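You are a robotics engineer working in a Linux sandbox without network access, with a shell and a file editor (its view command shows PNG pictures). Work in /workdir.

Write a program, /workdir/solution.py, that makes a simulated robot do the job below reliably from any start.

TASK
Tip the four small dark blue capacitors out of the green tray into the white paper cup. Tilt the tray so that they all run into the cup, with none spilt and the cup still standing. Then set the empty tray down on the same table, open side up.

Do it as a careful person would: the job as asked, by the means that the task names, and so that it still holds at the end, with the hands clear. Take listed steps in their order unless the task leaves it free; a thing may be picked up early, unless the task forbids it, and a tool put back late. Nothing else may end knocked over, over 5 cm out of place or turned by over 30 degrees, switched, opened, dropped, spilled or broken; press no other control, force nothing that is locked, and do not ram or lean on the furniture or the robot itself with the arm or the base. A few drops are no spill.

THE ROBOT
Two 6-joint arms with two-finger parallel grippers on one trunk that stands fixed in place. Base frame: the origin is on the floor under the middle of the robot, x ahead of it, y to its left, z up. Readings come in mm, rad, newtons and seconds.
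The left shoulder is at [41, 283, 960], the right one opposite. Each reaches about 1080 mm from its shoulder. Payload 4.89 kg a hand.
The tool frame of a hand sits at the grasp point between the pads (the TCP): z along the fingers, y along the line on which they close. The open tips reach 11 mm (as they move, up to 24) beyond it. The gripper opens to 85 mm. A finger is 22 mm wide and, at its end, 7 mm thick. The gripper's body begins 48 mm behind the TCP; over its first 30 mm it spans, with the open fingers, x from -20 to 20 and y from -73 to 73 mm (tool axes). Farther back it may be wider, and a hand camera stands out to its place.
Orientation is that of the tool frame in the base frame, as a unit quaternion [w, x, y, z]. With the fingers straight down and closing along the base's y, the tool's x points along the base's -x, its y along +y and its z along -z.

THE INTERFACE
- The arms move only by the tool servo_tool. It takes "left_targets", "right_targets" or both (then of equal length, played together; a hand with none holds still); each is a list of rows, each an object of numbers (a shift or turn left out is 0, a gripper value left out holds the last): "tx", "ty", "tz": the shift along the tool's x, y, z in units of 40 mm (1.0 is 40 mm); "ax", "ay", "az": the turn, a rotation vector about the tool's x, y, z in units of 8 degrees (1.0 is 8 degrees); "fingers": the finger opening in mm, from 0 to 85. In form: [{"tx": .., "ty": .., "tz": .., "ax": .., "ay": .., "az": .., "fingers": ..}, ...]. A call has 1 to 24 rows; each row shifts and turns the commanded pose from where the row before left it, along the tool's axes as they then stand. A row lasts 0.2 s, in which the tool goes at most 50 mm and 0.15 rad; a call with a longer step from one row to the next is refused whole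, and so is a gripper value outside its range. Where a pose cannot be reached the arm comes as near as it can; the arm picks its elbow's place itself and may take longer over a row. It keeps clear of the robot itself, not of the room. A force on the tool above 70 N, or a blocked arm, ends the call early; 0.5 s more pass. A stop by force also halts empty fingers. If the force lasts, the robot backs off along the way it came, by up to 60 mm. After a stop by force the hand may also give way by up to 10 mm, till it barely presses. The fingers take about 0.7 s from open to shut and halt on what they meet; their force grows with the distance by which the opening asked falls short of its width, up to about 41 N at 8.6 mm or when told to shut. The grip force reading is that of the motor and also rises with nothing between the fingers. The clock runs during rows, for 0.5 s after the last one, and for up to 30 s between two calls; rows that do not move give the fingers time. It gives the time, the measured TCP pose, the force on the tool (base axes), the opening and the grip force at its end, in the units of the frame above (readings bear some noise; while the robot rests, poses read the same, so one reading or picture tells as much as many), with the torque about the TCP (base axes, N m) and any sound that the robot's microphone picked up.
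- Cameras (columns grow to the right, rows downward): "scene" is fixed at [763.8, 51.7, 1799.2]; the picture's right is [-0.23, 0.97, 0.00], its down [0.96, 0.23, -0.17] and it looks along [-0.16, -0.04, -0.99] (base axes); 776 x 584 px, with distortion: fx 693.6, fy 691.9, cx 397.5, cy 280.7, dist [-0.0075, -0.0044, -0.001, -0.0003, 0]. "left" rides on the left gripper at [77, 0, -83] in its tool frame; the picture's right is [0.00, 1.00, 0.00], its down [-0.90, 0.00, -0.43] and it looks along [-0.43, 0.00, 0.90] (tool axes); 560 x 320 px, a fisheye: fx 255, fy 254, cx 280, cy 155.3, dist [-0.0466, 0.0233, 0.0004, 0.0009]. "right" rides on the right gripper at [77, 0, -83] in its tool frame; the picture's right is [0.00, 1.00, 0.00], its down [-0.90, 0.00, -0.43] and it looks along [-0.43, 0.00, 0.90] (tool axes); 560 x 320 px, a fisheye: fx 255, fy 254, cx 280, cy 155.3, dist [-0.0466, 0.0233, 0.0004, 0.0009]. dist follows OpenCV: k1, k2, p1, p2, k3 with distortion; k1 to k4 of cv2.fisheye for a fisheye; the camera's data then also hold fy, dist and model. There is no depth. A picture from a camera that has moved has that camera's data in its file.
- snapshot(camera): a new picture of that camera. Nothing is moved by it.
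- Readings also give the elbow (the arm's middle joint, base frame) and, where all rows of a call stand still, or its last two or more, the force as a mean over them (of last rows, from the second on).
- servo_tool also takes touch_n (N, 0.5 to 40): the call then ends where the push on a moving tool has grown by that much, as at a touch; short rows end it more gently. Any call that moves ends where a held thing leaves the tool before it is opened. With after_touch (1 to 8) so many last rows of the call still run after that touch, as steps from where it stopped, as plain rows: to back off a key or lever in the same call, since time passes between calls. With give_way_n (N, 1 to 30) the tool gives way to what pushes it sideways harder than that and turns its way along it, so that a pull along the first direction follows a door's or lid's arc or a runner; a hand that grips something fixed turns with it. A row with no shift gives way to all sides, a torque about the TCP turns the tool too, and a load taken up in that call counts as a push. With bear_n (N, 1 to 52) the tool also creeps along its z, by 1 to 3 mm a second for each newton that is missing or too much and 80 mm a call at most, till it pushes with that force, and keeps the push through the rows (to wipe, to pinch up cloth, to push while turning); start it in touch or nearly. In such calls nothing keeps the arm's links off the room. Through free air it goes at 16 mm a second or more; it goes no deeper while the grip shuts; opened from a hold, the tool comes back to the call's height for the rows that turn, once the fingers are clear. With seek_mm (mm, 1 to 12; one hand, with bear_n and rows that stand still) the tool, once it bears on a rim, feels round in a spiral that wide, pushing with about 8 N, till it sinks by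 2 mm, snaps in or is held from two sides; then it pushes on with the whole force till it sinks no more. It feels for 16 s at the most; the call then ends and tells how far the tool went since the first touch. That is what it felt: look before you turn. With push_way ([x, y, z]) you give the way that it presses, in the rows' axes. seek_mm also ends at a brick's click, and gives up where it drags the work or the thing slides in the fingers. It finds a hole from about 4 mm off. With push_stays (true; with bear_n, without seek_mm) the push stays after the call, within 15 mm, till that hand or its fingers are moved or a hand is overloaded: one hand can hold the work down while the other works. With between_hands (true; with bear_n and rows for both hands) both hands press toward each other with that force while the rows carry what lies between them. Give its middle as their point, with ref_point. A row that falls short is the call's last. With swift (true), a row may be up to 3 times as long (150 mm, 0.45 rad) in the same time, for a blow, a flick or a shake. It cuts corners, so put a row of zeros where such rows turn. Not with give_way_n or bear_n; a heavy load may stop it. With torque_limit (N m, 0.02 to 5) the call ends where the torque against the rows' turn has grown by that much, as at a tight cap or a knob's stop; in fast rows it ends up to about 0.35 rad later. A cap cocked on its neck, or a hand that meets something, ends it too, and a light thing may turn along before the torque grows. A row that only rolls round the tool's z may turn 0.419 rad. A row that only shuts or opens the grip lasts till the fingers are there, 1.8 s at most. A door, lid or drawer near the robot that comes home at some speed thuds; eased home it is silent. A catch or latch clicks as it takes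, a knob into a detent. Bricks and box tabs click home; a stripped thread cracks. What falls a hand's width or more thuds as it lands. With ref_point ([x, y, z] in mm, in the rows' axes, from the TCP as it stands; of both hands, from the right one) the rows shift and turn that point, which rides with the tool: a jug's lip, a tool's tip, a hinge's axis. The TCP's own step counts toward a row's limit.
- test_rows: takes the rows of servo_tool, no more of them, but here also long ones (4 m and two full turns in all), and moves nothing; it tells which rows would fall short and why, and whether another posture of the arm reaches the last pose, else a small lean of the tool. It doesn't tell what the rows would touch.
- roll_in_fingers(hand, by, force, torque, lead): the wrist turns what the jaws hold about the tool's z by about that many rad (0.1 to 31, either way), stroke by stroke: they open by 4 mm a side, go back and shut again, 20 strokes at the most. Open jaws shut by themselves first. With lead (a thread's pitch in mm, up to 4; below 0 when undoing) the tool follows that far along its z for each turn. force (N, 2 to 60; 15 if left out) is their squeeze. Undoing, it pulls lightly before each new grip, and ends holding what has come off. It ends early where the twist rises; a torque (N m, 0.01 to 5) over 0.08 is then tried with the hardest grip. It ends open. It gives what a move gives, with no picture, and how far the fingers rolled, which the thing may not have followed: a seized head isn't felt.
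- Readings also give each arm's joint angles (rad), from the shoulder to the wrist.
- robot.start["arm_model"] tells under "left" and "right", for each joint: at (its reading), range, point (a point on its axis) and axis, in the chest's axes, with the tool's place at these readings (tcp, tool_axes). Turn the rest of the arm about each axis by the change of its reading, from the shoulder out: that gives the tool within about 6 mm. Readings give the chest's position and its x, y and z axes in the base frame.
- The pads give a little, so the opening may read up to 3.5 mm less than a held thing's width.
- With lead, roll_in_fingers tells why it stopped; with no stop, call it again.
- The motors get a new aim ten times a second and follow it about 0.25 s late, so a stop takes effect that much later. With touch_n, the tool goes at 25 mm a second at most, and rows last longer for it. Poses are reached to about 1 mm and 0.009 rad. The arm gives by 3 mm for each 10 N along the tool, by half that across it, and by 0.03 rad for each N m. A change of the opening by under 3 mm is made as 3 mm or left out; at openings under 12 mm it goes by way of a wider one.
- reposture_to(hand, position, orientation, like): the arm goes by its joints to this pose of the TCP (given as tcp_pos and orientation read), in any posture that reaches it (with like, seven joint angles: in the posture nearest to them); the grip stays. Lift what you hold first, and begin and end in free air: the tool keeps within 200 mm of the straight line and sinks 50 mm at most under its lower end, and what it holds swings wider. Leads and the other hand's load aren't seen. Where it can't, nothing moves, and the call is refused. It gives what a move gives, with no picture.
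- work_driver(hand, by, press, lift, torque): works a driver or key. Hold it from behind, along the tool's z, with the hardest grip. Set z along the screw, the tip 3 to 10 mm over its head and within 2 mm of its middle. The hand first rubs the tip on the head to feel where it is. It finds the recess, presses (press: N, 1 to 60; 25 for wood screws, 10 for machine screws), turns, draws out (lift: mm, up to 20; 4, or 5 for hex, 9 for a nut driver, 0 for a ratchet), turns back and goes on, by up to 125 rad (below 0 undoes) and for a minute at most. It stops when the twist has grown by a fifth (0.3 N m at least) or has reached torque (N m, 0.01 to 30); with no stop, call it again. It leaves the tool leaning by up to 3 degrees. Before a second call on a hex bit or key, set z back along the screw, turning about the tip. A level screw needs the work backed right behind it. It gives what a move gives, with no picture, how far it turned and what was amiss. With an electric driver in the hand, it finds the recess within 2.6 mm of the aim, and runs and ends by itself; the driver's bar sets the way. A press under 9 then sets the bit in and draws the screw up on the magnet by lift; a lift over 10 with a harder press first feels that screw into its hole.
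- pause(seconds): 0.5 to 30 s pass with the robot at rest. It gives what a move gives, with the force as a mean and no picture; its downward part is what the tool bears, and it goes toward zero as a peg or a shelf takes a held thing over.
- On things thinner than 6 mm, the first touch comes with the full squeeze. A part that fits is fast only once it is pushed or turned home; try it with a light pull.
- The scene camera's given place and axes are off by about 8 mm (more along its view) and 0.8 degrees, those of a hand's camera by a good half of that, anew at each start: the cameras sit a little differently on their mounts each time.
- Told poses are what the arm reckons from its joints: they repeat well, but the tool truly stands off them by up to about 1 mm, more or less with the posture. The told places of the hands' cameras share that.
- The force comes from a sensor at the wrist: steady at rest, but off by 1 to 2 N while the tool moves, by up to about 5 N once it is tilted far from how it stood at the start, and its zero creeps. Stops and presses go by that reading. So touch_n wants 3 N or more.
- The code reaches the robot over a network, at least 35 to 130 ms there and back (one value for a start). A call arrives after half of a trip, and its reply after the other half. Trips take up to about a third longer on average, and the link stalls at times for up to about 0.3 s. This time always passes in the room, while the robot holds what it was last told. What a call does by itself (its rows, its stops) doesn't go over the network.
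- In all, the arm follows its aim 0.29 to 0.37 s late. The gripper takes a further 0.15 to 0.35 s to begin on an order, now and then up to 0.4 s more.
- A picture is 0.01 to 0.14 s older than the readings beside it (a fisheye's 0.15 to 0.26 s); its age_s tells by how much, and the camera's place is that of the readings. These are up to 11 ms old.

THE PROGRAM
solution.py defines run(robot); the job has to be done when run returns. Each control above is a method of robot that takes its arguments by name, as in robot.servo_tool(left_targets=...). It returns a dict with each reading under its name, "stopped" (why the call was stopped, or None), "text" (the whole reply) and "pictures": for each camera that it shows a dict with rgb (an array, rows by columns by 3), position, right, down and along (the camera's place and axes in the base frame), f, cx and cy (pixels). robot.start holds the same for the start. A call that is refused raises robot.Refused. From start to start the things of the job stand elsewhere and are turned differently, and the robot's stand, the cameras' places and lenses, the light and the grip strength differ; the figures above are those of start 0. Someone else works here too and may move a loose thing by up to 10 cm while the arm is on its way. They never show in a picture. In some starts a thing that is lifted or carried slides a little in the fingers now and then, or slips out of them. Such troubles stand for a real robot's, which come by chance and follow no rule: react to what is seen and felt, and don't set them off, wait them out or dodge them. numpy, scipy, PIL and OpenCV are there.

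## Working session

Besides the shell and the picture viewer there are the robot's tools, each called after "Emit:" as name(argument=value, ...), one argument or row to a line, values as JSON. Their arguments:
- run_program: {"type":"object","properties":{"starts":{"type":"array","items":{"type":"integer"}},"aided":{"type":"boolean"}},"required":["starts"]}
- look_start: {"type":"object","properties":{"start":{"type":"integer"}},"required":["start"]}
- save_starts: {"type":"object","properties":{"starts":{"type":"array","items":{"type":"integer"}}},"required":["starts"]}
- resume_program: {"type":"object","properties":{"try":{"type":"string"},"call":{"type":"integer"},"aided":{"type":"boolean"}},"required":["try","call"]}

Start 0 reads:
clock: 0.0
left_tcp_pos: [515.5, 220.4, 1208.3]
left_orientation: [0.0, 0.001, 1.0, 0.0]
left_ft_force: [0.0, 0.0, 0.0]
left_wrist_torque: [0.0, 0.0, 0.0]
left_gripper_width: 85.2
left_grasp_force: 0.1
left_joint angles: [0.14, -0.019, 0.0, 1.422, 1.403, 1.571, 0.14]
left_elbow: [51.2, 414.1, 1385.2]
right_tcp_pos: [535.9, -164.2, 1183.1]
right_orientation: [0.0, 0.002, 1.0, 0.001]
right_ft_force: [0.0, 0.0, 0.0]
right_wrist_torque: [0.0, 0.0, 0.0]
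right_gripper_width: 85.2
right_grasp_force: 0.0
right_joint angles: [0.243, 0.08, 0.0, 1.386, 1.464, 1.569, 0.244]
right_elbow: [91.1, -405.1, 1384.0]
chest position: [-0.2, 0.0, 959.8]
chest axes: [[1.0, -0.0004, 0.0], [0.0004, 1.0, 0.0], [0.0, 0.0, 1.0]]
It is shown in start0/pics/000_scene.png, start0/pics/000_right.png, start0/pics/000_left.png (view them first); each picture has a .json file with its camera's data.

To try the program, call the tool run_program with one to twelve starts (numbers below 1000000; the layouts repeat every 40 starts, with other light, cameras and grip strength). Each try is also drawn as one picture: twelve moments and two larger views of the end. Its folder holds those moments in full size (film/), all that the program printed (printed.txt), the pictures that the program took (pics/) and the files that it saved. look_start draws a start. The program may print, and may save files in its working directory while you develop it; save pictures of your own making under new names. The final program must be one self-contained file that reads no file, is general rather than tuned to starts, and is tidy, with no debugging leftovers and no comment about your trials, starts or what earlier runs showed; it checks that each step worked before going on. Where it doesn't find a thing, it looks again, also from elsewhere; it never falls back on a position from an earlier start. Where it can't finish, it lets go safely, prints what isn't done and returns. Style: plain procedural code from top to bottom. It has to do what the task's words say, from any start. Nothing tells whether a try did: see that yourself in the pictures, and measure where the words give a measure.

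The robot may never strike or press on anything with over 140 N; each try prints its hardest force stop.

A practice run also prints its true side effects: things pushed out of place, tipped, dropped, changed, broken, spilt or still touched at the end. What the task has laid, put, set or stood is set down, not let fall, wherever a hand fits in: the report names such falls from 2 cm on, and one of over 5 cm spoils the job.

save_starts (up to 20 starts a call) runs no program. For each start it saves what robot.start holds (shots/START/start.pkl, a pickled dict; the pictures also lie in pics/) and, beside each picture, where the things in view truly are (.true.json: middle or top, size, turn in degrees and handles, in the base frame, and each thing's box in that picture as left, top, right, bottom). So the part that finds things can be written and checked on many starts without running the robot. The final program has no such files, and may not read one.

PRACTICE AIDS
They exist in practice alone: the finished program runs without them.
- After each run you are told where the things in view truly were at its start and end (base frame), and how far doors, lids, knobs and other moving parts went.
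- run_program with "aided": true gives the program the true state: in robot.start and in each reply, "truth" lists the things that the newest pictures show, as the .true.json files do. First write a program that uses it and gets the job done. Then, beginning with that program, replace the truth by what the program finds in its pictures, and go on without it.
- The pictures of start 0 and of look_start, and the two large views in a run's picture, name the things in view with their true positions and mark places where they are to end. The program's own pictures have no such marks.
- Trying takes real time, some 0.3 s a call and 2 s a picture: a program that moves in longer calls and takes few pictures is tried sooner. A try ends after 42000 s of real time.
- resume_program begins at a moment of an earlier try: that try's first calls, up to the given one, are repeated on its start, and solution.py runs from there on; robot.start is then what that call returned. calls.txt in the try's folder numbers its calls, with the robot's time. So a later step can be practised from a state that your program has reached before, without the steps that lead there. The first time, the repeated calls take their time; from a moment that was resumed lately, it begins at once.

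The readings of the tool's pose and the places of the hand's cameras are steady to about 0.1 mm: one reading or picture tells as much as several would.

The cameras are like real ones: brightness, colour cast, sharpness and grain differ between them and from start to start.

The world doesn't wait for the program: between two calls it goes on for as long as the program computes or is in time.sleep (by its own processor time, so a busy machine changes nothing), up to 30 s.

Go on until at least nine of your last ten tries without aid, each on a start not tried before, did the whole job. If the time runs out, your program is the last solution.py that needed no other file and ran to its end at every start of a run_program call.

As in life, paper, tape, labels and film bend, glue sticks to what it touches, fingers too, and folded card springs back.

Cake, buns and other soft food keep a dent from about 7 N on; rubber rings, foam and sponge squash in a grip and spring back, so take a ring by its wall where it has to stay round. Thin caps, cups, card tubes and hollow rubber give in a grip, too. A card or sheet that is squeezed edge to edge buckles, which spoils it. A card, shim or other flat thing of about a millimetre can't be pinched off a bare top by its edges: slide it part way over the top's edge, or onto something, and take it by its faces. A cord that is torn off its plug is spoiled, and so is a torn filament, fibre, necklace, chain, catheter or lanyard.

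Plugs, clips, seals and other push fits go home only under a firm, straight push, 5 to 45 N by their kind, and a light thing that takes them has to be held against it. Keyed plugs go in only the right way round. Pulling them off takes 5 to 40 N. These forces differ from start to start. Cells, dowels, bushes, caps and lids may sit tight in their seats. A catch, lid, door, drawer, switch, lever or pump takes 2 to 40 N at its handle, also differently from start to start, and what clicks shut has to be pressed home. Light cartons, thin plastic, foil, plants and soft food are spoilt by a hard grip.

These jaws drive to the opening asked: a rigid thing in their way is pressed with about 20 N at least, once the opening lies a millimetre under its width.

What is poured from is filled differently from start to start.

```bash
cd /workdir; ls -laR . | head -50; cat start0/pics/*.json; nproc; free -g; python3 -V
```

```text
.:
total 16
drwxr-xr-x  4 agent agent 4096 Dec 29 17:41 .
drwxr-xr-x 22 root  root  4096 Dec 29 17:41 ..
drwxr-xr-x  2 agent agent 4096 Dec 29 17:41 pics
drwxr-xr-x  3 agent agent 4096 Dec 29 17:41 start0

./pics:
total 8
drwxr-xr-x 2 agent agent 4096 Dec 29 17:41 .
drwxr-xr-x 4 agent agent 4096 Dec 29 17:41 ..

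./start0:
total 12
drwxr-xr-x 3 agent agent 4096 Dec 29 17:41 .
drwxr-xr-x 4 agent agent 4096 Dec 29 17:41 ..
drwxr-xr-x 2 agent agent 4096 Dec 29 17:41 pics

./start0/pics:
total 1088
drwxr-xr-x 2 agent agent   4096 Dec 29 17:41 .
drwxr-xr-x 3 agent agent   4096 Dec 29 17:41 ..
-rw-r--r-- 1 agent agent    271 Jan  1  1970 000_left.json
-rw-r--r-- 1 agent agent 238668 Jan  1  1970 000_left.png
-rw-r--r-- 1 agent agent    270 Jan  1  1970 000_right.json
-rw-r--r-- 1 agent agent 224261 Jan  1  1970 000_right.png
-rw-r--r-- 1 agent agent    275 Jan  1  1970 000_scene.json
-rw-r--r-- 1 agent agent 624294 Jan  1  1970 000_scene.png
{"position": [438.3, 220.2, 1292.4], "right": [0.0009, 1.0, -0.0002], "down": [0.9029, -0.0008, 0.4297], "along": [0.4297, -0.0005, -0.9029], "f": 255.0, "cx": 280.0, "cy": 155.3, "fy": 254.0, "dist": [-0.0466, 0.0233, 0.0004, 0.0009], "model": "fisheye", "age_s": 0.202}{"position": [459.2, -164.7, 1265.6], "right": [0.0028, 1.0, 0.001], "down": [0.9034, -0.0031, 0.4286], "along": [0.4286, -0.0003, -0.9035], "f": 255.0, "cx": 280.0, "cy": 155.3, "fy": 254.0, "dist": [-0.0466, 0.0233, 0.0004, 0.0009], "model": "fisheye", "age_s": 0.229}{"position": [763.8, 51.7, 1799.2], "right": [-0.2284, 0.9736, 0.0], "down": [0.9596, 0.2251, -0.1689], "along": [-0.1644, -0.0386, -0.9856], "f": 693.6, "cx": 397.5, "cy": 280.7, "fy": 691.9, "dist": [-0.0075, -0.0044, -0.001, -0.0003, 0], "model": "radial", "age_s": 0.107}2
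               total        used        free      shared  buff/cache   available
Mem:               3           0           3           0           0           3
Swap:              0           0           0
Python 3.13.15
```

View /workdir/start0/pics/000_scene.png

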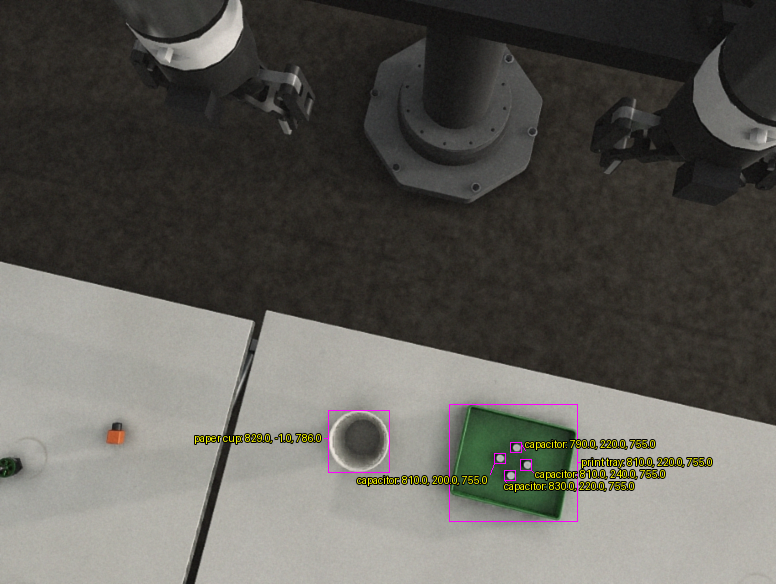

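View /workdir/start0/pics/000_right.png

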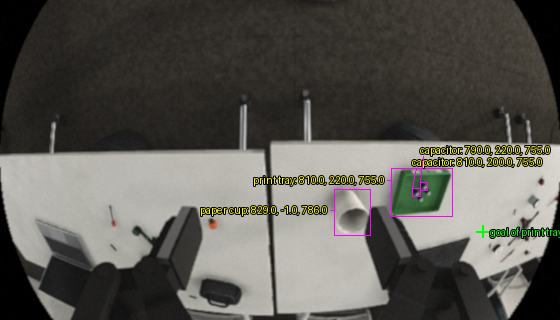

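View /workdir/start0/pics/000_left.png

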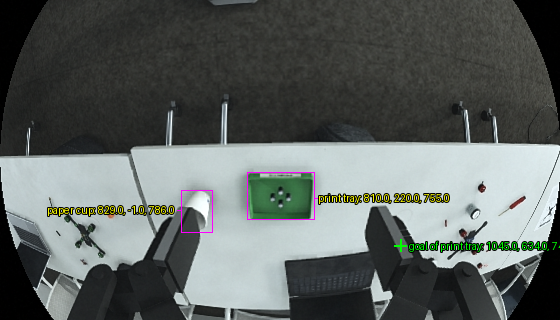

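Emit:
save_starts(
  starts=[0,1,2,3,4,5,6,7,8,9,10,11,12,13,14,15,16,17,18,19],
)

```text
shots/0: start.pkl, pics/000_scene.true.json, pics/000_right.true.json, pics/000_left.true.json
shots/1: start.pkl, pics/000_scene.true.json, pics/000_right.true.json, pics/000_left.true.json
shots/2: start.pkl, pics/000_scene.true.json, pics/000_right.true.json, pics/000_left.true.json
shots/3: start.pkl, pics/000_scene.true.json, pics/000_right.true.json, pics/000_left.true.json
shots/4: start.pkl, pics/000_scene.true.json, pics/000_right.true.json, pics/000_left.true.json
shots/5: start.pkl, pics/000_scene.true.json, pics/000_right.true.json, pics/000_left.true.json
shots/6: start.pkl, pics/000_scene.true.json, pics/000_right.true.json, pics/000_left.true.json
shots/7: start.pkl, pics/000_scene.true.json, pics/000_right.true.json, pics/000_left.true.json
shots/8: start.pkl, pics/000_scene.true.json, pics/000_right.true.json, pics/000_left.true.json
shots/9: start.pkl, pics/000_scene.true.json, pics/000_right.true.json, pics/000_left.true.json
shots/10: start.pkl, pics/000_scene.true.json, pics/000_right.true.json, pics/000_left.true.json
shots/11: start.pkl, pics/000_scene.true.json, pics/000_right.true.json, pics/000_left.true.json
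shots/12: start.pkl, pics/000_scene.true.json, pics/000_right.true.json, pics/000_left.true.json
shots/13: start.pkl, pics/000_scene.true.json, pics/000_right.true.json, pics/000_left.true.json
shots/14: start.pkl, pics/000_scene.true.json, pics/000_right.true.json, pics/000_left.true.json
shots/15: start.pkl, pics/000_scene.true.json, pics/000_right.true.json, pics/000_left.true.json
shots/16: start.pkl, pics/000_scene.true.json, pics/000_right.true.json, pics/000_left.true.json
shots/17: start.pkl, pics/000_scene.true.json, pics/000_right.true.json, pics/000_left.true.json
shots/18: start.pkl, pics/000_scene.true.json, pics/000_right.true.json, pics/000_left.true.json
shots/19: start.pkl, pics/000_scene.true.json, pics/000_right.true.json, pics/000_left.true.json
```

```bash
cd /workdir; ls shots/0 shots/0/pics; cat shots/0/pics/*.true.json; python3 -c "
import pickle
d=pickle.load(open('shots/0/start.pkl','rb'))
for k,v in d.items():
    if k=='pictures':
        for c,p in v.items(): print(c,{a:(b if a!='rgb' else b.shape) for a,b in p.items()})
    else: print(k,v)
"
```

```text
shots/0:
pics
start.pkl

shots/0/pics:
000_left.json
000_left.png
000_left.true.json
000_right.json
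000_right.png
000_right.true.json
000_scene.json
000_scene.png
000_scene.true.json
{"time_s": 0.0, "things": [{"name": "print tray", "centre": [810.0, 220.0, 755.0], "size": [160.0, 130.0, 30.0], "yaw": -90.0, "tilt": 0, "foot_top_z": [740.0, 770.0], "box": [247, 172, 314, 219]}, {"name": "paper cup", "centre": [829.0, -1.0, 786.0], "size": [78.0, 74.0, 92.0], "yaw": 177.0, "tilt": 0, "foot_top_z": [740.0, 832.0], "box": [181, 190, 212, 232]}, {"name": "capacitor", "centre": [810.0, 200.0, 755.0], "size": [13.0, 13.0, 22.0], "yaw": 180.0, "tilt": 0, "foot_top_z": [744.0, 766.0]}, {"name": "capacitor", "centre": [810.0, 240.0, 755.0], "size": [13.0, 13.0, 22.0], "yaw": 180.0, "tilt": 0, "foot_top_z": [744.0, 766.0]}, {"name": "capacitor", "centre": [830.0, 220.0, 755.0], "size": [13.0, 13.0, 22.0], "yaw": 180.0, "tilt": 0, "foot_top_z": [744.0, 766.0]}, {"name": "capacitor", "centre": [790.0, 220.0, 755.0], "size": [13.0, 13.0, 22.0], "yaw": 180.0, "tilt": 0, "foot_top_z": [744.0, 766.0]}, {"name": "third wall-side table top", "top": [1045.0, 634.0, 740.0], "size": [1580.0, 690.0], "yaw": -89.0}]}{"time_s": 0.0, "things": [{"name": "print tray", "centre": [810.0, 220.0, 755.0], "size": [160.0, 130.0, 30.0], "yaw": -90.0, "tilt": 0, "foot_top_z": [740.0, 770.0], "box": [391, 168, 452, 216]}, {"name": "paper cup", "centre": [829.0, -1.0, 786.0], "size": [78.0, 74.0, 92.0], "yaw": 177.0, "tilt": 0, "foot_top_z": [740.0, 832.0], "box": [334, 189, 370, 235]}, {"name": "capacitor", "centre": [810.0, 200.0, 755.0], "size": [13.0, 13.0, 22.0], "yaw": 180.0, "tilt": 0, "foot_top_z": [744.0, 766.0], "box": [412, 188, 420, 196]}, {"name": "capacitor", "centre": [810.0, 240.0, 755.0], "size": [13.0, 13.0, 22.0], "yaw": 180.0, "tilt": 0, "foot_top_z": [744.0, 766.0]}, {"name": "capacitor",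 "centre": [830.0, 220.0, 755.0], "size": [13.0, 13.0, 22.0], "yaw": 180.0, "tilt": 0, "foot_top_z": [744.0, 766.0]}, {"name": "capacitor", "centre": [790.0, 220.0, 755.0], "size": [13.0, 13.0, 22.0], "yaw": 180.0, "tilt": 0, "foot_top_z": [744.0, 766.0], "box": [420, 182, 427, 190]}, {"name": "third wall-side table top", "top": [1045.0, 634.0, 740.0], "size": [1580.0, 690.0], "yaw": -89.0}]}{"time_s": 0.0, "things": [{"name": "print tray", "centre": [810.0, 220.0, 755.0], "size": [160.0, 130.0, 30.0], "yaw": -90.0, "tilt": 0, "foot_top_z": [740.0, 770.0], "box": [449, 404, 577, 521]}, {"name": "paper cup", "centre": [829.0, -1.0, 786.0], "size": [78.0, 74.0, 92.0], "yaw": 177.0, "tilt": 0, "foot_top_z": [740.0, 832.0], "box": [328, 410, 389, 472]}, {"name": "capacitor", "centre": [810.0, 200.0, 755.0], "size": [13.0, 13.0, 22.0], "yaw": 180.0, "tilt": 0, "foot_top_z": [744.0, 766.0], "box": [494, 453, 505, 463]}, {"name": "capacitor", "centre": [810.0, 240.0, 755.0], "size": [13.0, 13.0, 22.0], "yaw": 180.0, "tilt": 0, "foot_top_z": [744.0, 766.0], "box": [520, 459, 531, 470]}, {"name": "capacitor", "centre": [830.0, 220.0, 755.0], "size": [13.0, 13.0, 22.0], "yaw": 180.0, "tilt": 0, "foot_top_z": [744.0, 766.0], "box": [504, 470, 515, 480]}, {"name": "capacitor", "centre": [790.0, 220.0, 755.0], "size": [13.0, 13.0, 22.0], "yaw": 180.0, "tilt": 0, "foot_top_z": [744.0, 766.0], "box": [510, 442, 521, 452]}, {"name": "third wall-side table top", "top": [1045.0, 634.0, 740.0], "size": [1580.0, 690.0], "yaw": -89.0}]}stopped None
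text clock: 0.0
left_tcp_pos: [515.5, 220.4, 1208.3]
left_orientation: [0.0, 0.001, 1.0, 0.0]
left_ft_force: [0.0, 0.0, 0.0]
left_wrist_torque: [0.0, 0.0, 0.0]
left_gripper_width: 85.2
left_grasp_force: 0.1
left_joint angles: [0.14, -0.019, 0.0, 1.422, 1.403, 1.571, 0.14]
left_elbow: [51.2, 414.1, 1385.2]
right_tcp_pos: [535.9, -164.2, 1183.1]
right_orientation: [0.0, 0.002, 1.0, 0.001]
right_ft_force: [0.0, 0.0, 0.0]
right_wrist_torque: [0.0, 0.0, 0.0]
right_gripper_width: 85.2
right_grasp_force: 0.0
right_joint angles: [0.243, 0.08, 0.0, 1.386, 1.464, 1.569, 0.244]
right_elbow: [91.1, -405.1, 1384.0]
chest position: [-0.2, 0.0, 959.8]
chest axes: [[1.0, -0.0004, 0.0], [0.0004, 1.0, 0.0], [0.0, 0.0, 1.0]]
clock 0.0
left_tcp_pos [515.5, 220.4, 1208.3]
left_orientation [0.0, 0.001, 1.0, 0.0]
left_ft_force [0.0, 0.0, 0.0]
left_wrist_torque [0.0, 0.0, 0.0]
left_gripper_width 85.2
left_grasp_force 0.1
left_joint angles [0.14, -0.019, 0.0, 1.422, 1.403, 1.571, 0.14]
left_elbow [51.2, 414.1, 1385.2]
right_tcp_pos [535.9, -164.2, 1183.1]
right_orientation [0.0, 0.002, 1.0, 0.001]
right_ft_force [0.0, 0.0, 0.0]
right_wrist_torque [0.0, 0.0, 0.0]
right_gripper_width 85.2
right_grasp_force 0.0
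right_joint angles [0.243, 0.08, 0.0, 1.386, 1.464, 1.569, 0.244]
right_elbow [91.1, -405.1, 1384.0]
chest position [-0.2, 0.0, 959.8]
chest axes [[1.0, -0.0004, 0.0], [0.0004, 1.0, 0.0], [0.0, 0.0, 1.0]]
scene {'position': array([ 763.8,   51.7, 1799.2]), 'right': array([-0.2284,  0.9736,  0.    ]), 'down': array([ 0.9596,  0.2251, -0.1689]), 'along': array([-0.1644, -0.0386, -0.9856]), 'f': 693.6, 'cx': 397.5, 'cy': 280.7, 'fy': 691.9, 'dist': array([-0.0075, -0.0044, -0.001 , -0.0003,  0.    ]), 'model': 'radial', 'age_s': 0.107, 'rgb': (584, 776, 3)}
right {'position': array([ 459.2, -164.7, 1265.6]), 'right': array([0.0028, 1.    , 0.001 ]), 'down': array([ 0.9034, -0.0031,  0.4286]), 'along': array([ 4.286e-01, -3.000e-04, -9.035e-01]), 'f': 255.0, 'cx': 280.0, 'cy': 155.3, 'fy': 254.0, 'dist': array([-0.0466,  0.0233,  0.0004,  0.0009]), 'model': 'fisheye', 'age_s': 0.229, 'rgb': (320, 560, 3)}
left {'position': array([ 438.3,  220.2, 1292.4]), 'right': array([ 9.e-04,  1.e+00, -2.e-04]), 'down': array([ 9.029e-01, -8.000e-04,  4.297e-01]), 'along': array([ 4.297e-01, -5.000e-04, -9.029e-01]), 'f': 255.0, 'cx': 280.0, 'cy': 155.3, 'fy': 254.0, 'dist': array([-0.0466,  0.0233,  0.0004,  0.0009]), 'model': 'fisheye', 'age_s': 0.202, 'rgb': (320, 560, 3)}
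arm_model {'left': {'at': [0.1398, -0.01885, 0.0, 1.42175, 1.40324, 1.57062, 0.13893], 'range': [[-2.96706, 2.96706], [-1.65806, 1.95477], [0.0, 0.0], [0.03491, 2.86234], [-1.15192, 4.76475], [-2.96706, 2.96706], [-3.05433, 3.05433]], 'point': [[60.0, 420.0, 0.0], [40.8, 283.3, 0.0], [40.8, 283.3, 0.0], [51.1, 414.2, 424.9], [433.8, 360.3, 490.4], [416.1, 234.5, 490.4], [515.2, 220.6, 390.4]], 'axis': [[0.0, 0.0, -1.0], [0.1394, 0.9902, 0.0], [0.0, 0.0, 0.0], [0.1394, 0.9902, 0.0], [-0.1394, -0.9902, 0.0], [0.9902, -0.1394, 0.0001], [-0.0001, 0.0002, 1.0]], 'slides': [False, False, False, False, False, False, False], 'tcp': [515.2, 220.6, 248.3], 'tool_axes': [[-1.0, 0.0009, -0.0001], [0.0009, 1.0, -0.0002], [0.0001, -0.0002, -1.0]]}, 'right': {'at': [0.24225, 0.07959, 0.0, 1.38562, 1.46451, 1.56957, 0.24487], 'range': [[-2.96706, 2.96706], [-1.65806, 1.95477], [0.0, 0.0], [0.03491, 2.86234], [-1.15192, 4.76475], [-2.96706, 2.96706], [-3.05433, 3.05433]], 'point': [[60.0, -420.0, 0.0], [26.9, -286.0, 0.0], [26.9, -286.0, 0.0], [91.1, -405.1, 423.7], [469.6, -311.6, 465.0], [439.1, -188.3, 465.0], [536.1, -164.2, 364.9]], 'axis': [[0.0, 0.0, 1.0], [-0.2399, 0.9708, 0.0], [0.0, 0.0, 0.0], [-0.2399, 0.9708, 0.0], [0.2399, -0.9708, 0.0], [-0.9708, -0.2399, 0.0006], [-0.0009, 0.0011, -1.0]], 'slides': [False, False, False, False, False, False, False], 'tcp': [536.0, -164.1, 222.9], 'tool_axes': [[-1.0, 0.0026, 0.0009], [0.0026, 1.0, 0.001], [-0.0009, 0.0011, -1.0]]}}
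```

```bash
cd /workdir; mkdir -p dev; cat > dev/summ.py <<'E'
import json,pickle,sys,glob,os
import numpy as np
for s in sorted(int(os.path.basename(p)) for p in glob.glob('shots/*')):
    d=pickle.load(open(f'shots/{s}/start.pkl','rb'))
    T={}
    caps=[]
    for c in ['scene','left','right']:
        for t in json.load(open(f'shots/{s}/pics/000_{c}.true.json'))['things']:
            if t['name']=='capacitor':
                if t['centre'] not in caps: caps.append(t['centre'])
            else: T.setdefault(t['name'],t)
    tr=T.pop('print tray',None); cu=T.pop('paper cup',None)
    print(s,'tray',tr and (tr['centre'],tr['size'],tr['yaw']),'cup',cu and (cu['centre'],cu['size']),len(caps),[(k,v.get('top',v.get('centre')),v.get('yaw')) for k,v in T.items()], 'cam',d['pictures']['scene']['position'], d['chest position'])
E
python3 dev/summ.py
python3 -c "
from PIL import Image
import pickle
for k in range(0,20,6):
    W=Image.new('RGB',(776*3,584*2))
    for i,s in enumerate(range(k,min(k+6,20))):
        d=pickle.load(open(f'shots/{s}/start.pkl','rb'))
        W.paste(Image.fromarray(d['pictures']['scene']['rgb']),(776*(i%3),584*(i//3)))
    W.save(f'dev/m{k}.png')
"
```

```text
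0 tray ([810.0, 220.0, 755.0], [160.0, 130.0, 30.0], -90.0) cup ([829.0, -1.0, 786.0], [78.0, 74.0, 92.0]) 4 [('third wall-side table top', [1045.0, 634.0, 740.0], -89.0)] cam [ 763.8   51.7 1799.2] [-0.2, 0.0, 959.8]
1 tray ([810.0, 170.0, 755.0], [160.0, 130.0, 30.0], -90.0) cup ([829.0, -51.0, 786.0], [78.0, 74.0, 92.0]) 4 [('third wall-side table top', [1045.0, 584.0, 740.0], -89.0)] cam [ 856.1  141.6 1810.1] [0.1, 0.1, 960.1]
2 tray ([860.0, 120.0, 755.0], [160.0, 130.0, 30.0], -90.0) cup ([879.0, -101.0, 786.0], [78.0, 74.0, 92.0]) 4 [('third wall-side table top', [1095.0, 533.0, 740.0], -89.0)] cam [ 654.    83.2 1828.6] [-0.1, 0.1, 960.0]
3 tray ([710.0, 20.0, 755.0], [160.0, 130.0, 30.0], -90.0) cup ([729.0, -201.0, 786.0], [78.0, 74.0, 92.0]) 4 [('third wall-side table top', [945.0, 434.0, 740.0], -89.0), ('mini camera', [808.0, -555.0, 749.0], -81.0)] cam [ 365. -194. 1747.] [0.1, 0.0, 960.0]
4 tray ([860.0, 120.0, 755.0], [160.0, 130.0, 30.0], -90.0) cup ([879.0, -101.0, 786.0], [78.0, 74.0, 92.0]) 4 [('third wall-side table top', [1095.0, 533.0, 740.0], -89.0)] cam [ 908.8   62.  1765.1] [-0.1, -0.0, 959.9]
5 tray ([860.0, 170.0, 755.0], [160.0, 130.0, 30.0], -90.0) cup ([879.0, -51.0, 786.0], [78.0, 74.0, 92.0]) 4 [('third wall-side table top', [1095.0, 583.0, 740.0], -89.0)] cam [ 812.4   19.2 1801.5] [-0.0, 0.1, 960.1]
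6 tray ([760.0, 220.0, 755.0], [160.0, 130.0, 30.0], -90.0) cup ([779.0, -1.0, 786.0], [78.0, 74.0, 92.0]) 4 [('third wall-side table top', [995.0, 634.0, 740.0], -89.0)] cam [ 893.1   22.  1755.7] [-0.0, -0.1, 960.0]
7 tray ([860.0, 120.0, 755.0], [160.0, 130.0, 30.0], -90.0) cup ([879.0, -100.0, 786.0], [78.0, 74.0, 92.0]) 4 [('third wall-side table top', [1095.0, 534.0, 740.0], -89.0)] cam [ 965.4 -196.2 1754. ] [0.1, 0.0, 960.2]
8 tray ([710.0, 120.0, 755.0], [160.0, 130.0, 30.0], -90.0) cup ([729.0, -101.0, 786.0], [78.0, 74.0, 92.0]) 4 [('third wall-side table top', [945.0, 534.0, 740.0], -89.0)] cam [ 553.5 -254.2 1773.3] [-0.0, -0.0, 959.9]
9 tray ([710.0, 20.0, 755.0], [160.0, 130.0, 30.0], -90.0) cup ([729.0, -200.0, 786.0], [78.0, 74.0, 92.0]) 4 [('third wall-side table top', [945.0, 434.0, 740.0], -89.0)] cam [ 849.9 -183.5 1744. ] [-0.1, 0.0, 960.1]
10 tray ([760.0, 170.0, 755.0], [160.0, 130.0, 30.0], -90.0) cup ([779.0, -51.0, 786.0], [78.0, 74.0, 92.0]) 4 [('third wall-side table top', [995.0, 584.0, 740.0], -89.0)] cam [ 878.5  395.7 2059. ] [-0.0, 0.1, 959.8]
11 tray ([760.0, 170.0, 755.0], [160.0, 130.0, 30.0], -90.0) cup ([779.0, -51.0, 786.0], [78.0, 74.0, 92.0]) 4 [('third wall-side table top', [995.0, 584.0, 740.0], -89.0)] cam [ 649.3  169.7 1775. ] [-0.1, -0.0, 960.0]
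12 tray ([760.0, 170.0, 755.0], [160.0, 130.0, 30.0], -90.0) cup ([779.0, -51.0, 786.0], [78.0, 74.0, 92.0]) 4 [('third wall-side table top', [995.0, 584.0, 740.0], -89.0)] cam [ 600.6 -314.  1732.2] [-0.1, 0.2, 960.0]
13 tray ([710.0, 120.0, 755.0], [160.0, 130.0, 30.0], -90.0) cup ([729.0, -101.0, 786.0], [78.0, 74.0, 92.0]) 4 [('third wall-side table top', [945.0, 534.0, 740.0], -89.0)] cam [ 682.8  267.  1727.4] [-0.1, -0.2, 960.0]
14 tray ([760.0, 120.0, 755.0], [160.0, 130.0, 30.0], -90.0) cup ([779.0, -101.0, 786.0], [78.0, 74.0, 92.0]) 4 [('third wall-side table top', [995.0, 534.0, 740.0], -89.0)] cam [ 824.6  -95.9 1764.6] [-0.1, 0.0, 959.9]
15 tray ([760.0, 220.0, 755.0], [160.0, 130.0, 30.0], -90.0) cup ([779.0, -1.0, 786.0], [78.0, 74.0, 92.0]) 4 [('third wall-side table top', [995.0, 634.0, 740.0], -89.0)] cam [ 845.7  266.9 1751.6] [0.2, -0.0, 960.0]
16 tray ([710.0, 170.0, 755.0], [160.0, 130.0, 30.0], -90.0) cup ([729.0, -51.0, 786.0], [78.0, 74.0, 92.0]) 4 [('third wall-side table top', [945.0, 584.0, 740.0], -89.0)] cam [ 887.7 -100.8 1743.9] [-0.0, 0.1, 960.1]
17 tray ([810.0, 70.0, 755.0], [160.0, 130.0, 30.0], -90.0) cup ([829.0, -151.0, 786.0], [78.0, 74.0, 92.0]) 4 [('third wall-side table top', [1045.0, 484.0, 740.0], -89.0)] cam [ 787.9  -87.  1773.2] [-0.1, 0.1, 960.0]
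18 tray ([760.0, 20.0, 755.0], [160.0, 130.0, 30.0], -90.0) cup ([779.0, -200.0, 786.0], [78.0, 74.0, 92.0]) 4 [('third wall-side table top', [995.0, 434.0, 740.0], -89.0)] cam [ 929.7   -7.3 1727.1] [-0.0, -0.1, 959.9]
19 tray ([860.0, 170.0, 755.0], [160.0, 130.0, 30.0], -90.0) cup ([879.0, -50.0, 786.0], [78.0, 74.0, 92.0]) 4 [('third wall-side table top', [1095.0, 584.0, 740.0], -89.0)] cam [ 886.9 -117.8 1761.9] [0.0, 0.0, 960.0]
```

View /workdir/dev/m0.png

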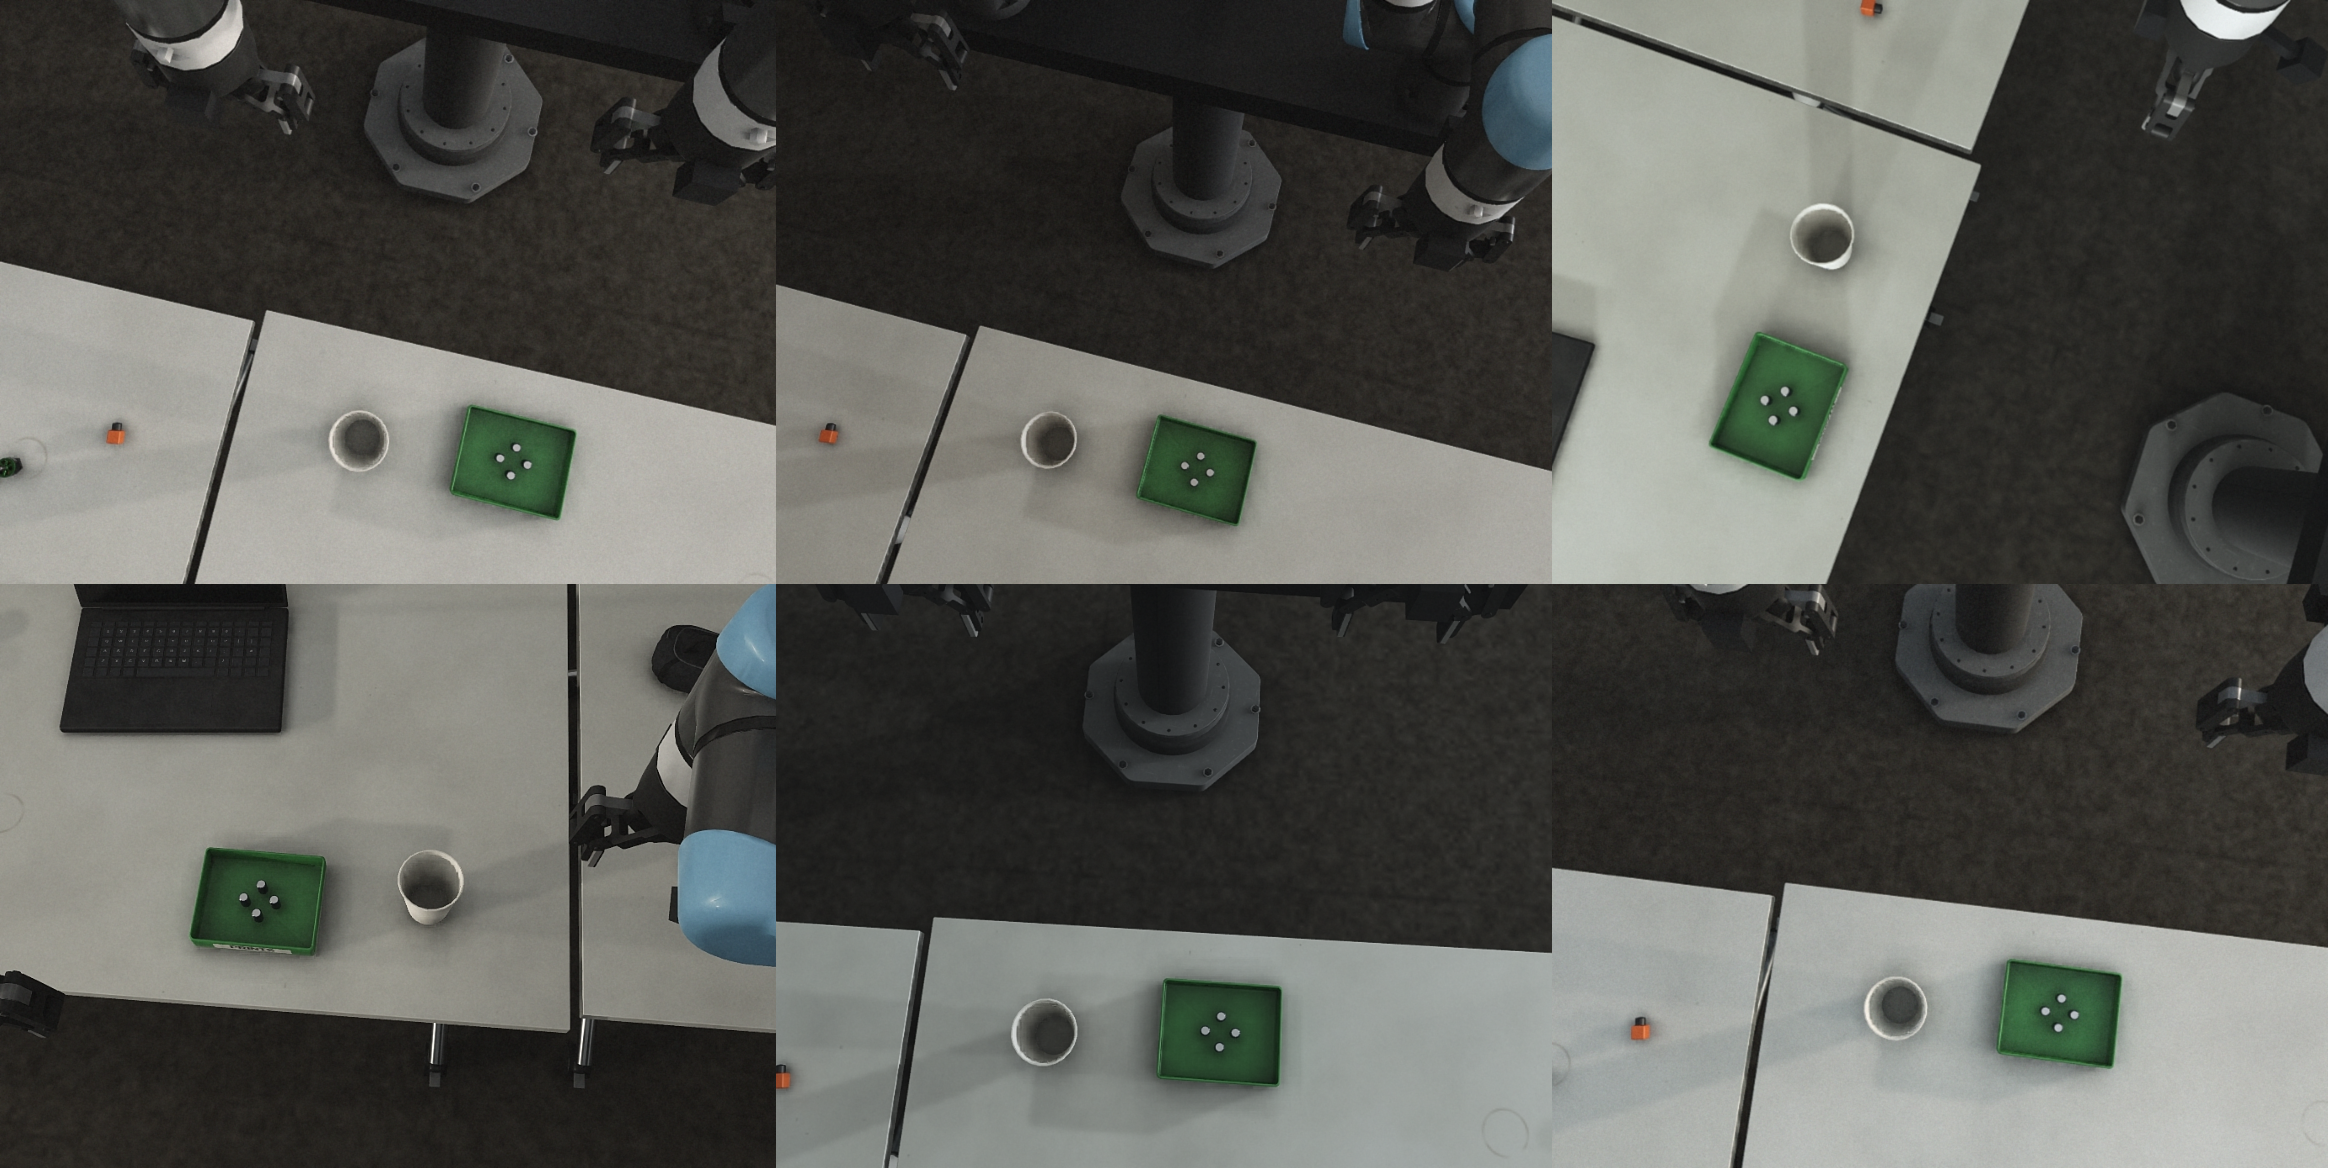

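```bash
cd /workdir; python3 -c "
from PIL import Image
import pickle
W=Image.new('RGB',(517*4,389*4))
for i,s in enumerate(range(6,20)):
    d=pickle.load(open(f'shots/{s}/start.pkl','rb'))
    im=Image.fromarray(d['pictures']['scene']['rgb']); print(s,im.size,d['pictures']['scene']['f'],d['pictures']['left']['rgb'].shape,d['pictures']['left']['f'],d['pictures']['left']['model'],d['left_tcp_pos'],d['right_tcp_pos'],d['left_orientation'])
    W.paste(im.resize((517,389)),(517*(i%4),389*(i//4)))
W.save('dev/m.png')
"
```

```text
6 (776, 584) 803.8 (320, 560, 3) 255.0 fisheye [536.4, 322.9, 1175.8] [530.2, -182.1, 1168.6] [0.0, 0.0, 1.0, 0.0]
7 (776, 584) 722.4 (320, 560, 3) 255.0 fisheye [556.1, 260.7, 1141.1] [519.9, -298.5, 1148.0] [0.0, 0.0, 1.0, 0.0]
8 (776, 584) 803.8 (320, 560, 3) 255.0 fisheye [531.9, 176.9, 1133.9] [602.2, -296.9, 1132.1] [0.0, 0.001, 1.0, 0.0]
9 (776, 584) 803.8 (320, 560, 3) 255.0 fisheye [547.8, 119.2, 1145.7] [443.1, -343.6, 1200.6] [0.0, -0.001, 1.0, 0.0]
10 (776, 584) 803.8 (320, 560, 3) 255.0 fisheye [530.0, 183.0, 1121.5] [513.2, -225.9, 1161.8] [0.0, 0.0, 1.0, 0.0]
11 (776, 584) 803.8 (320, 560, 3) 255.0 fisheye [531.8, 289.0, 1139.8] [581.6, -246.3, 1161.1] [0.0, 0.0, 1.0, -0.001]
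12 (776, 584) 803.8 (320, 560, 3) 255.0 fisheye [497.8, 256.1, 1185.8] [505.3, -241.8, 1181.0] [0.0, 0.001, 1.0, 0.0]
13 (776, 584) 715.2 (320, 560, 3) 255.0 fisheye [454.7, 132.8, 1203.4] [610.4, -233.3, 1138.9] [0.0, 0.001, 1.0, 0.0]
14 (776, 584) 803.8 (320, 560, 3) 255.0 fisheye [521.8, 204.1, 1139.3] [505.6, -242.1, 1170.5] [0.0, 0.0, 1.0, 0.0]
15 (776, 584) 626.6 (320, 560, 3) 255.0 fisheye [505.2, 242.4, 1175.6] [527.8, -188.9, 1122.8] [-0.001, 0.0, 1.0, 0.0]
16 (776, 584) 803.8 (320, 560, 3) 255.0 fisheye [510.4, 232.7, 1165.6] [509.3, -234.4, 1207.0] [0.001, 0.0, 1.0, 0.0]
17 (776, 584) 783.0 (320, 560, 3) 255.0 fisheye [529.2, 185.2, 1113.9] [549.6, -283.2, 1128.5] [0.0, 0.0, 1.0, 0.0]
18 (776, 584) 637.0 (320, 560, 3) 255.0 fisheye [467.7, 82.8, 1164.9] [465.7, -312.7, 1216.9] [0.0, 0.0, 1.0, 0.0]
19 (776, 584) 721.2 (320, 560, 3) 255.0 fisheye [525.2, 194.3, 1192.4] [538.0, -157.2, 1136.5] [-0.001, -0.001, 1.0, 0.001]
```

View /workdir/dev/m.png

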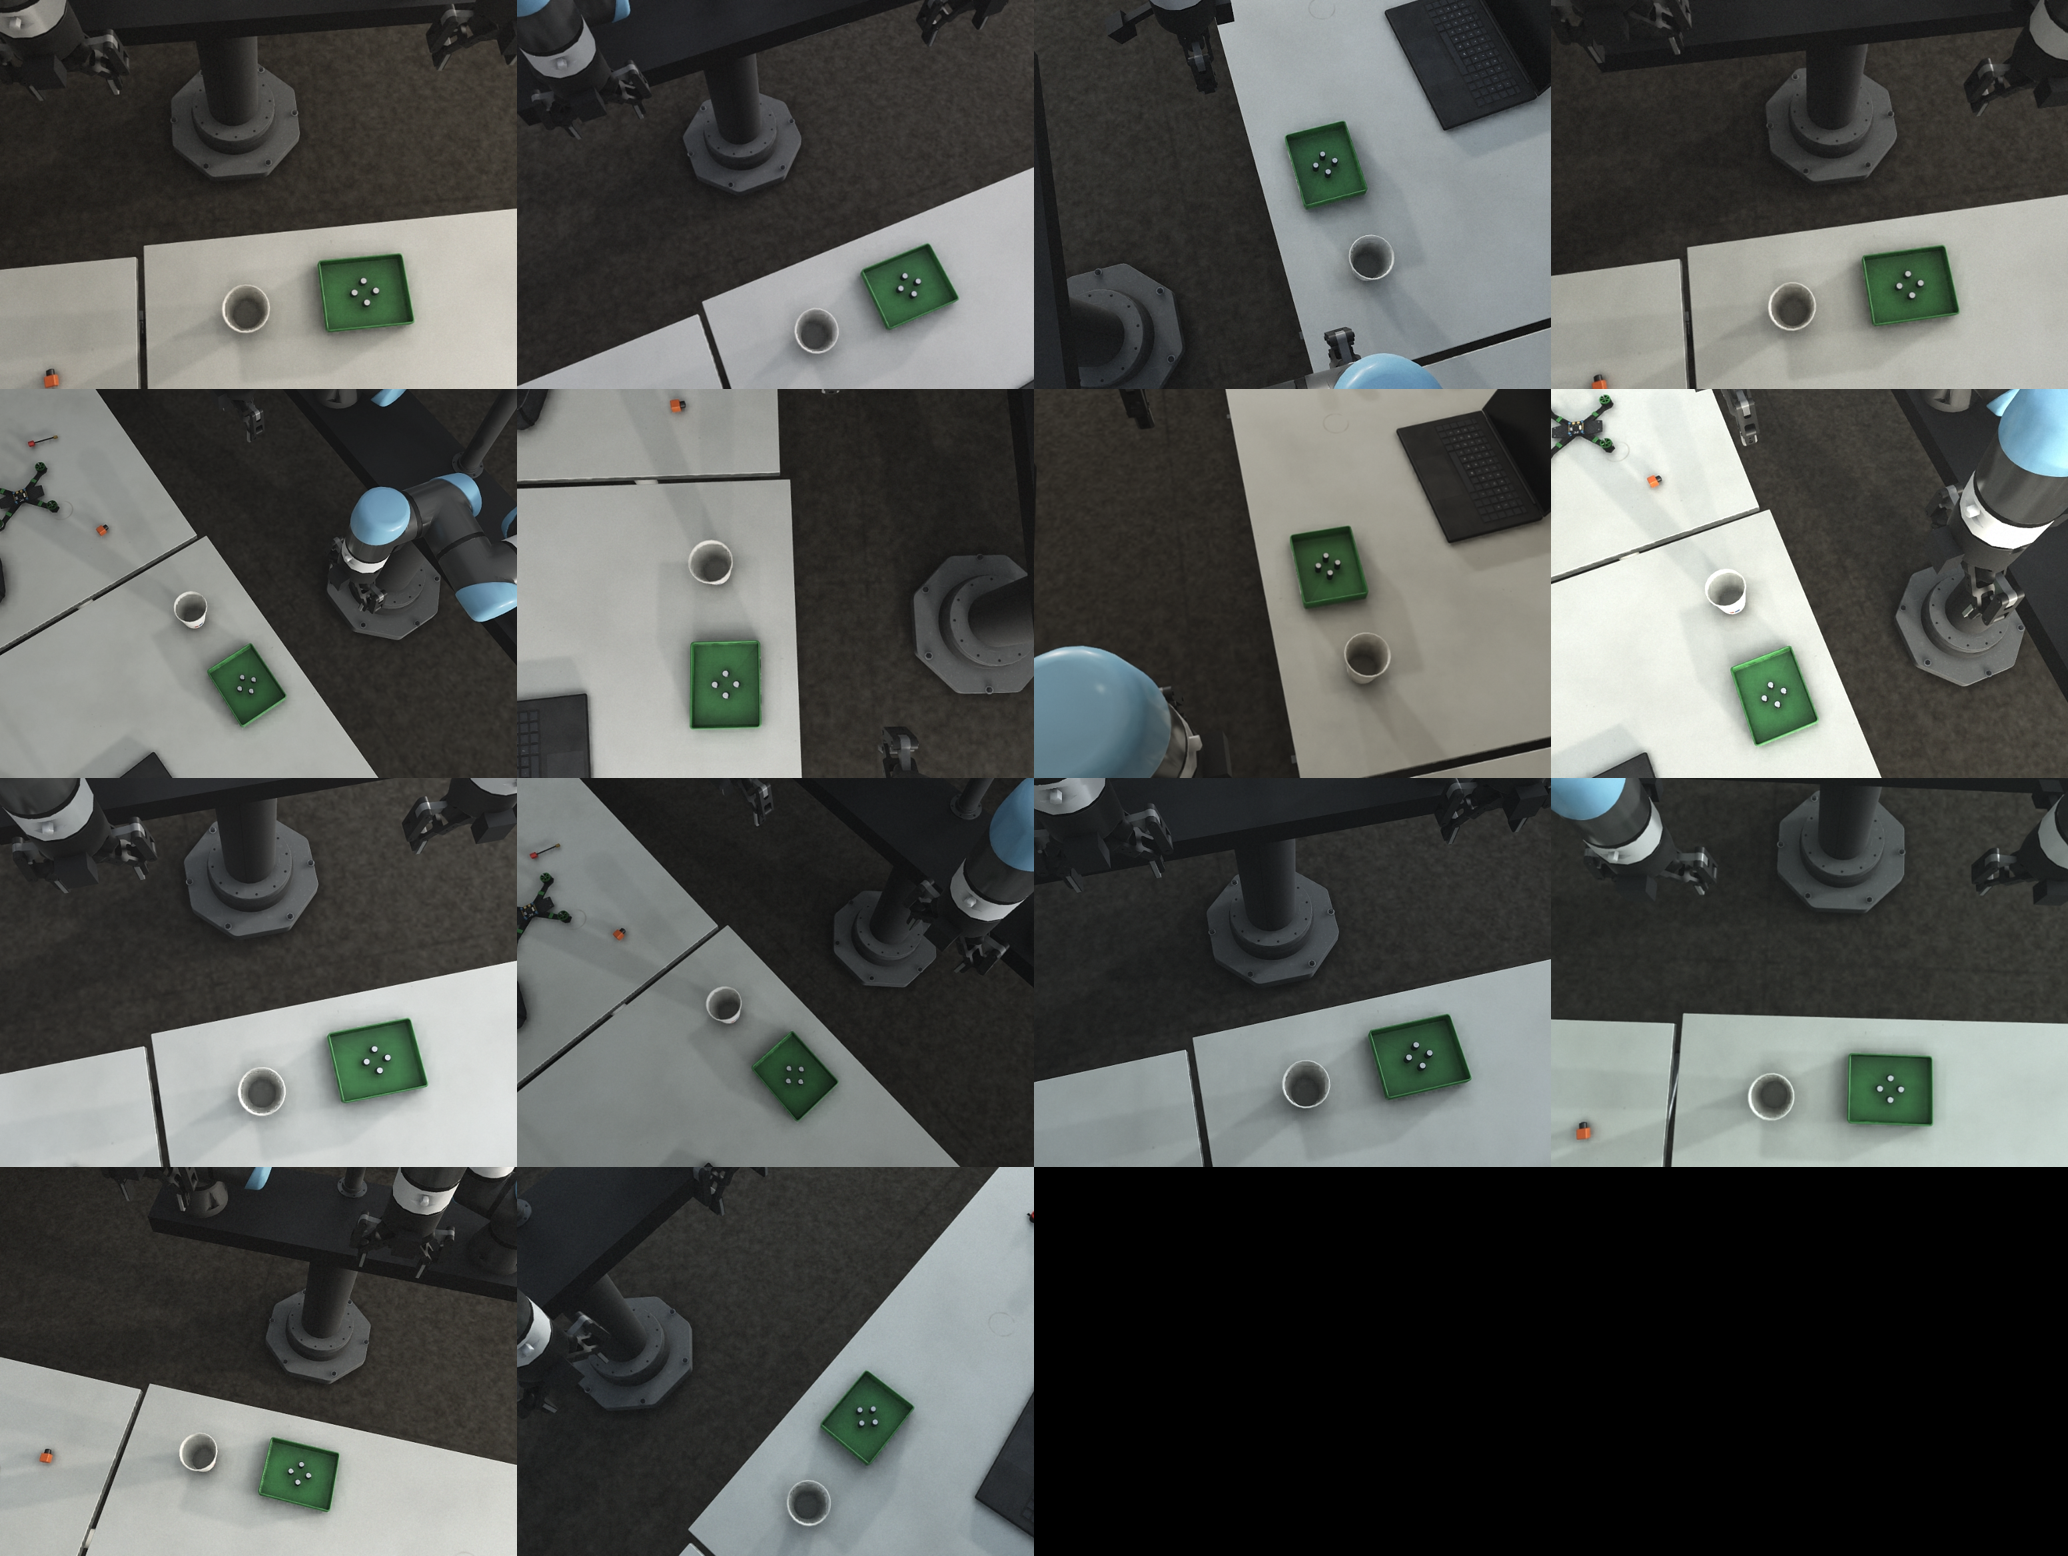

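```bash
cd /workdir; python3 -m pip list 2>/dev/null; python3 -c "import cv2,scipy,numpy;print(cv2.__version__,scipy.__version__,numpy.__version__)"; which gcc g++ cc; python3 -c "
from PIL import Image
import pickle,json
W=Image.new('RGB',(1800,1200))
for i,s in enumerate([3,12,13,6]):
    d=pickle.load(open(f'shots/{s}/start.pkl','rb'))
    im=Image.fromarray(d['pictures']['scene']['rgb'])
    T=json.load(open(f'shots/{s}/pics/000_scene.true.json'))['things']
    for j,n in enumerate(['print tray','paper cup']):
        b=[t for t in T if t['name']==n][0]['box']
        cx,cy=(b[0]+b[2])//2,(b[1]+b[3])//2
        if j==0: W.paste(im.crop((cx-85,cy-85,cx+85,cy+85)).resize((600,600),Image.BICUBIC),(900*(i%2),600*(i//2)))
        else: W.paste(im.crop((cx-45,cy-45,cx+45,cy+45)).resize((300,300),Image.BICUBIC),(900*(i%2)+600,600*(i//2)))
W.save('dev/m.png')
"
```

```text
4.12.0 1.16.1 2.3.5which: no gcc in (/usr/local/sbin:/usr/local/bin:/usr/sbin:/usr/bin:/sbin:/bin)
which: no g++ in (/usr/local/sbin:/usr/local/bin:/usr/sbin:/usr/bin:/sbin:/bin)
which: no cc in (/usr/local/sbin:/usr/local/bin:/usr/sbin:/usr/bin:/sbin:/bin)
```

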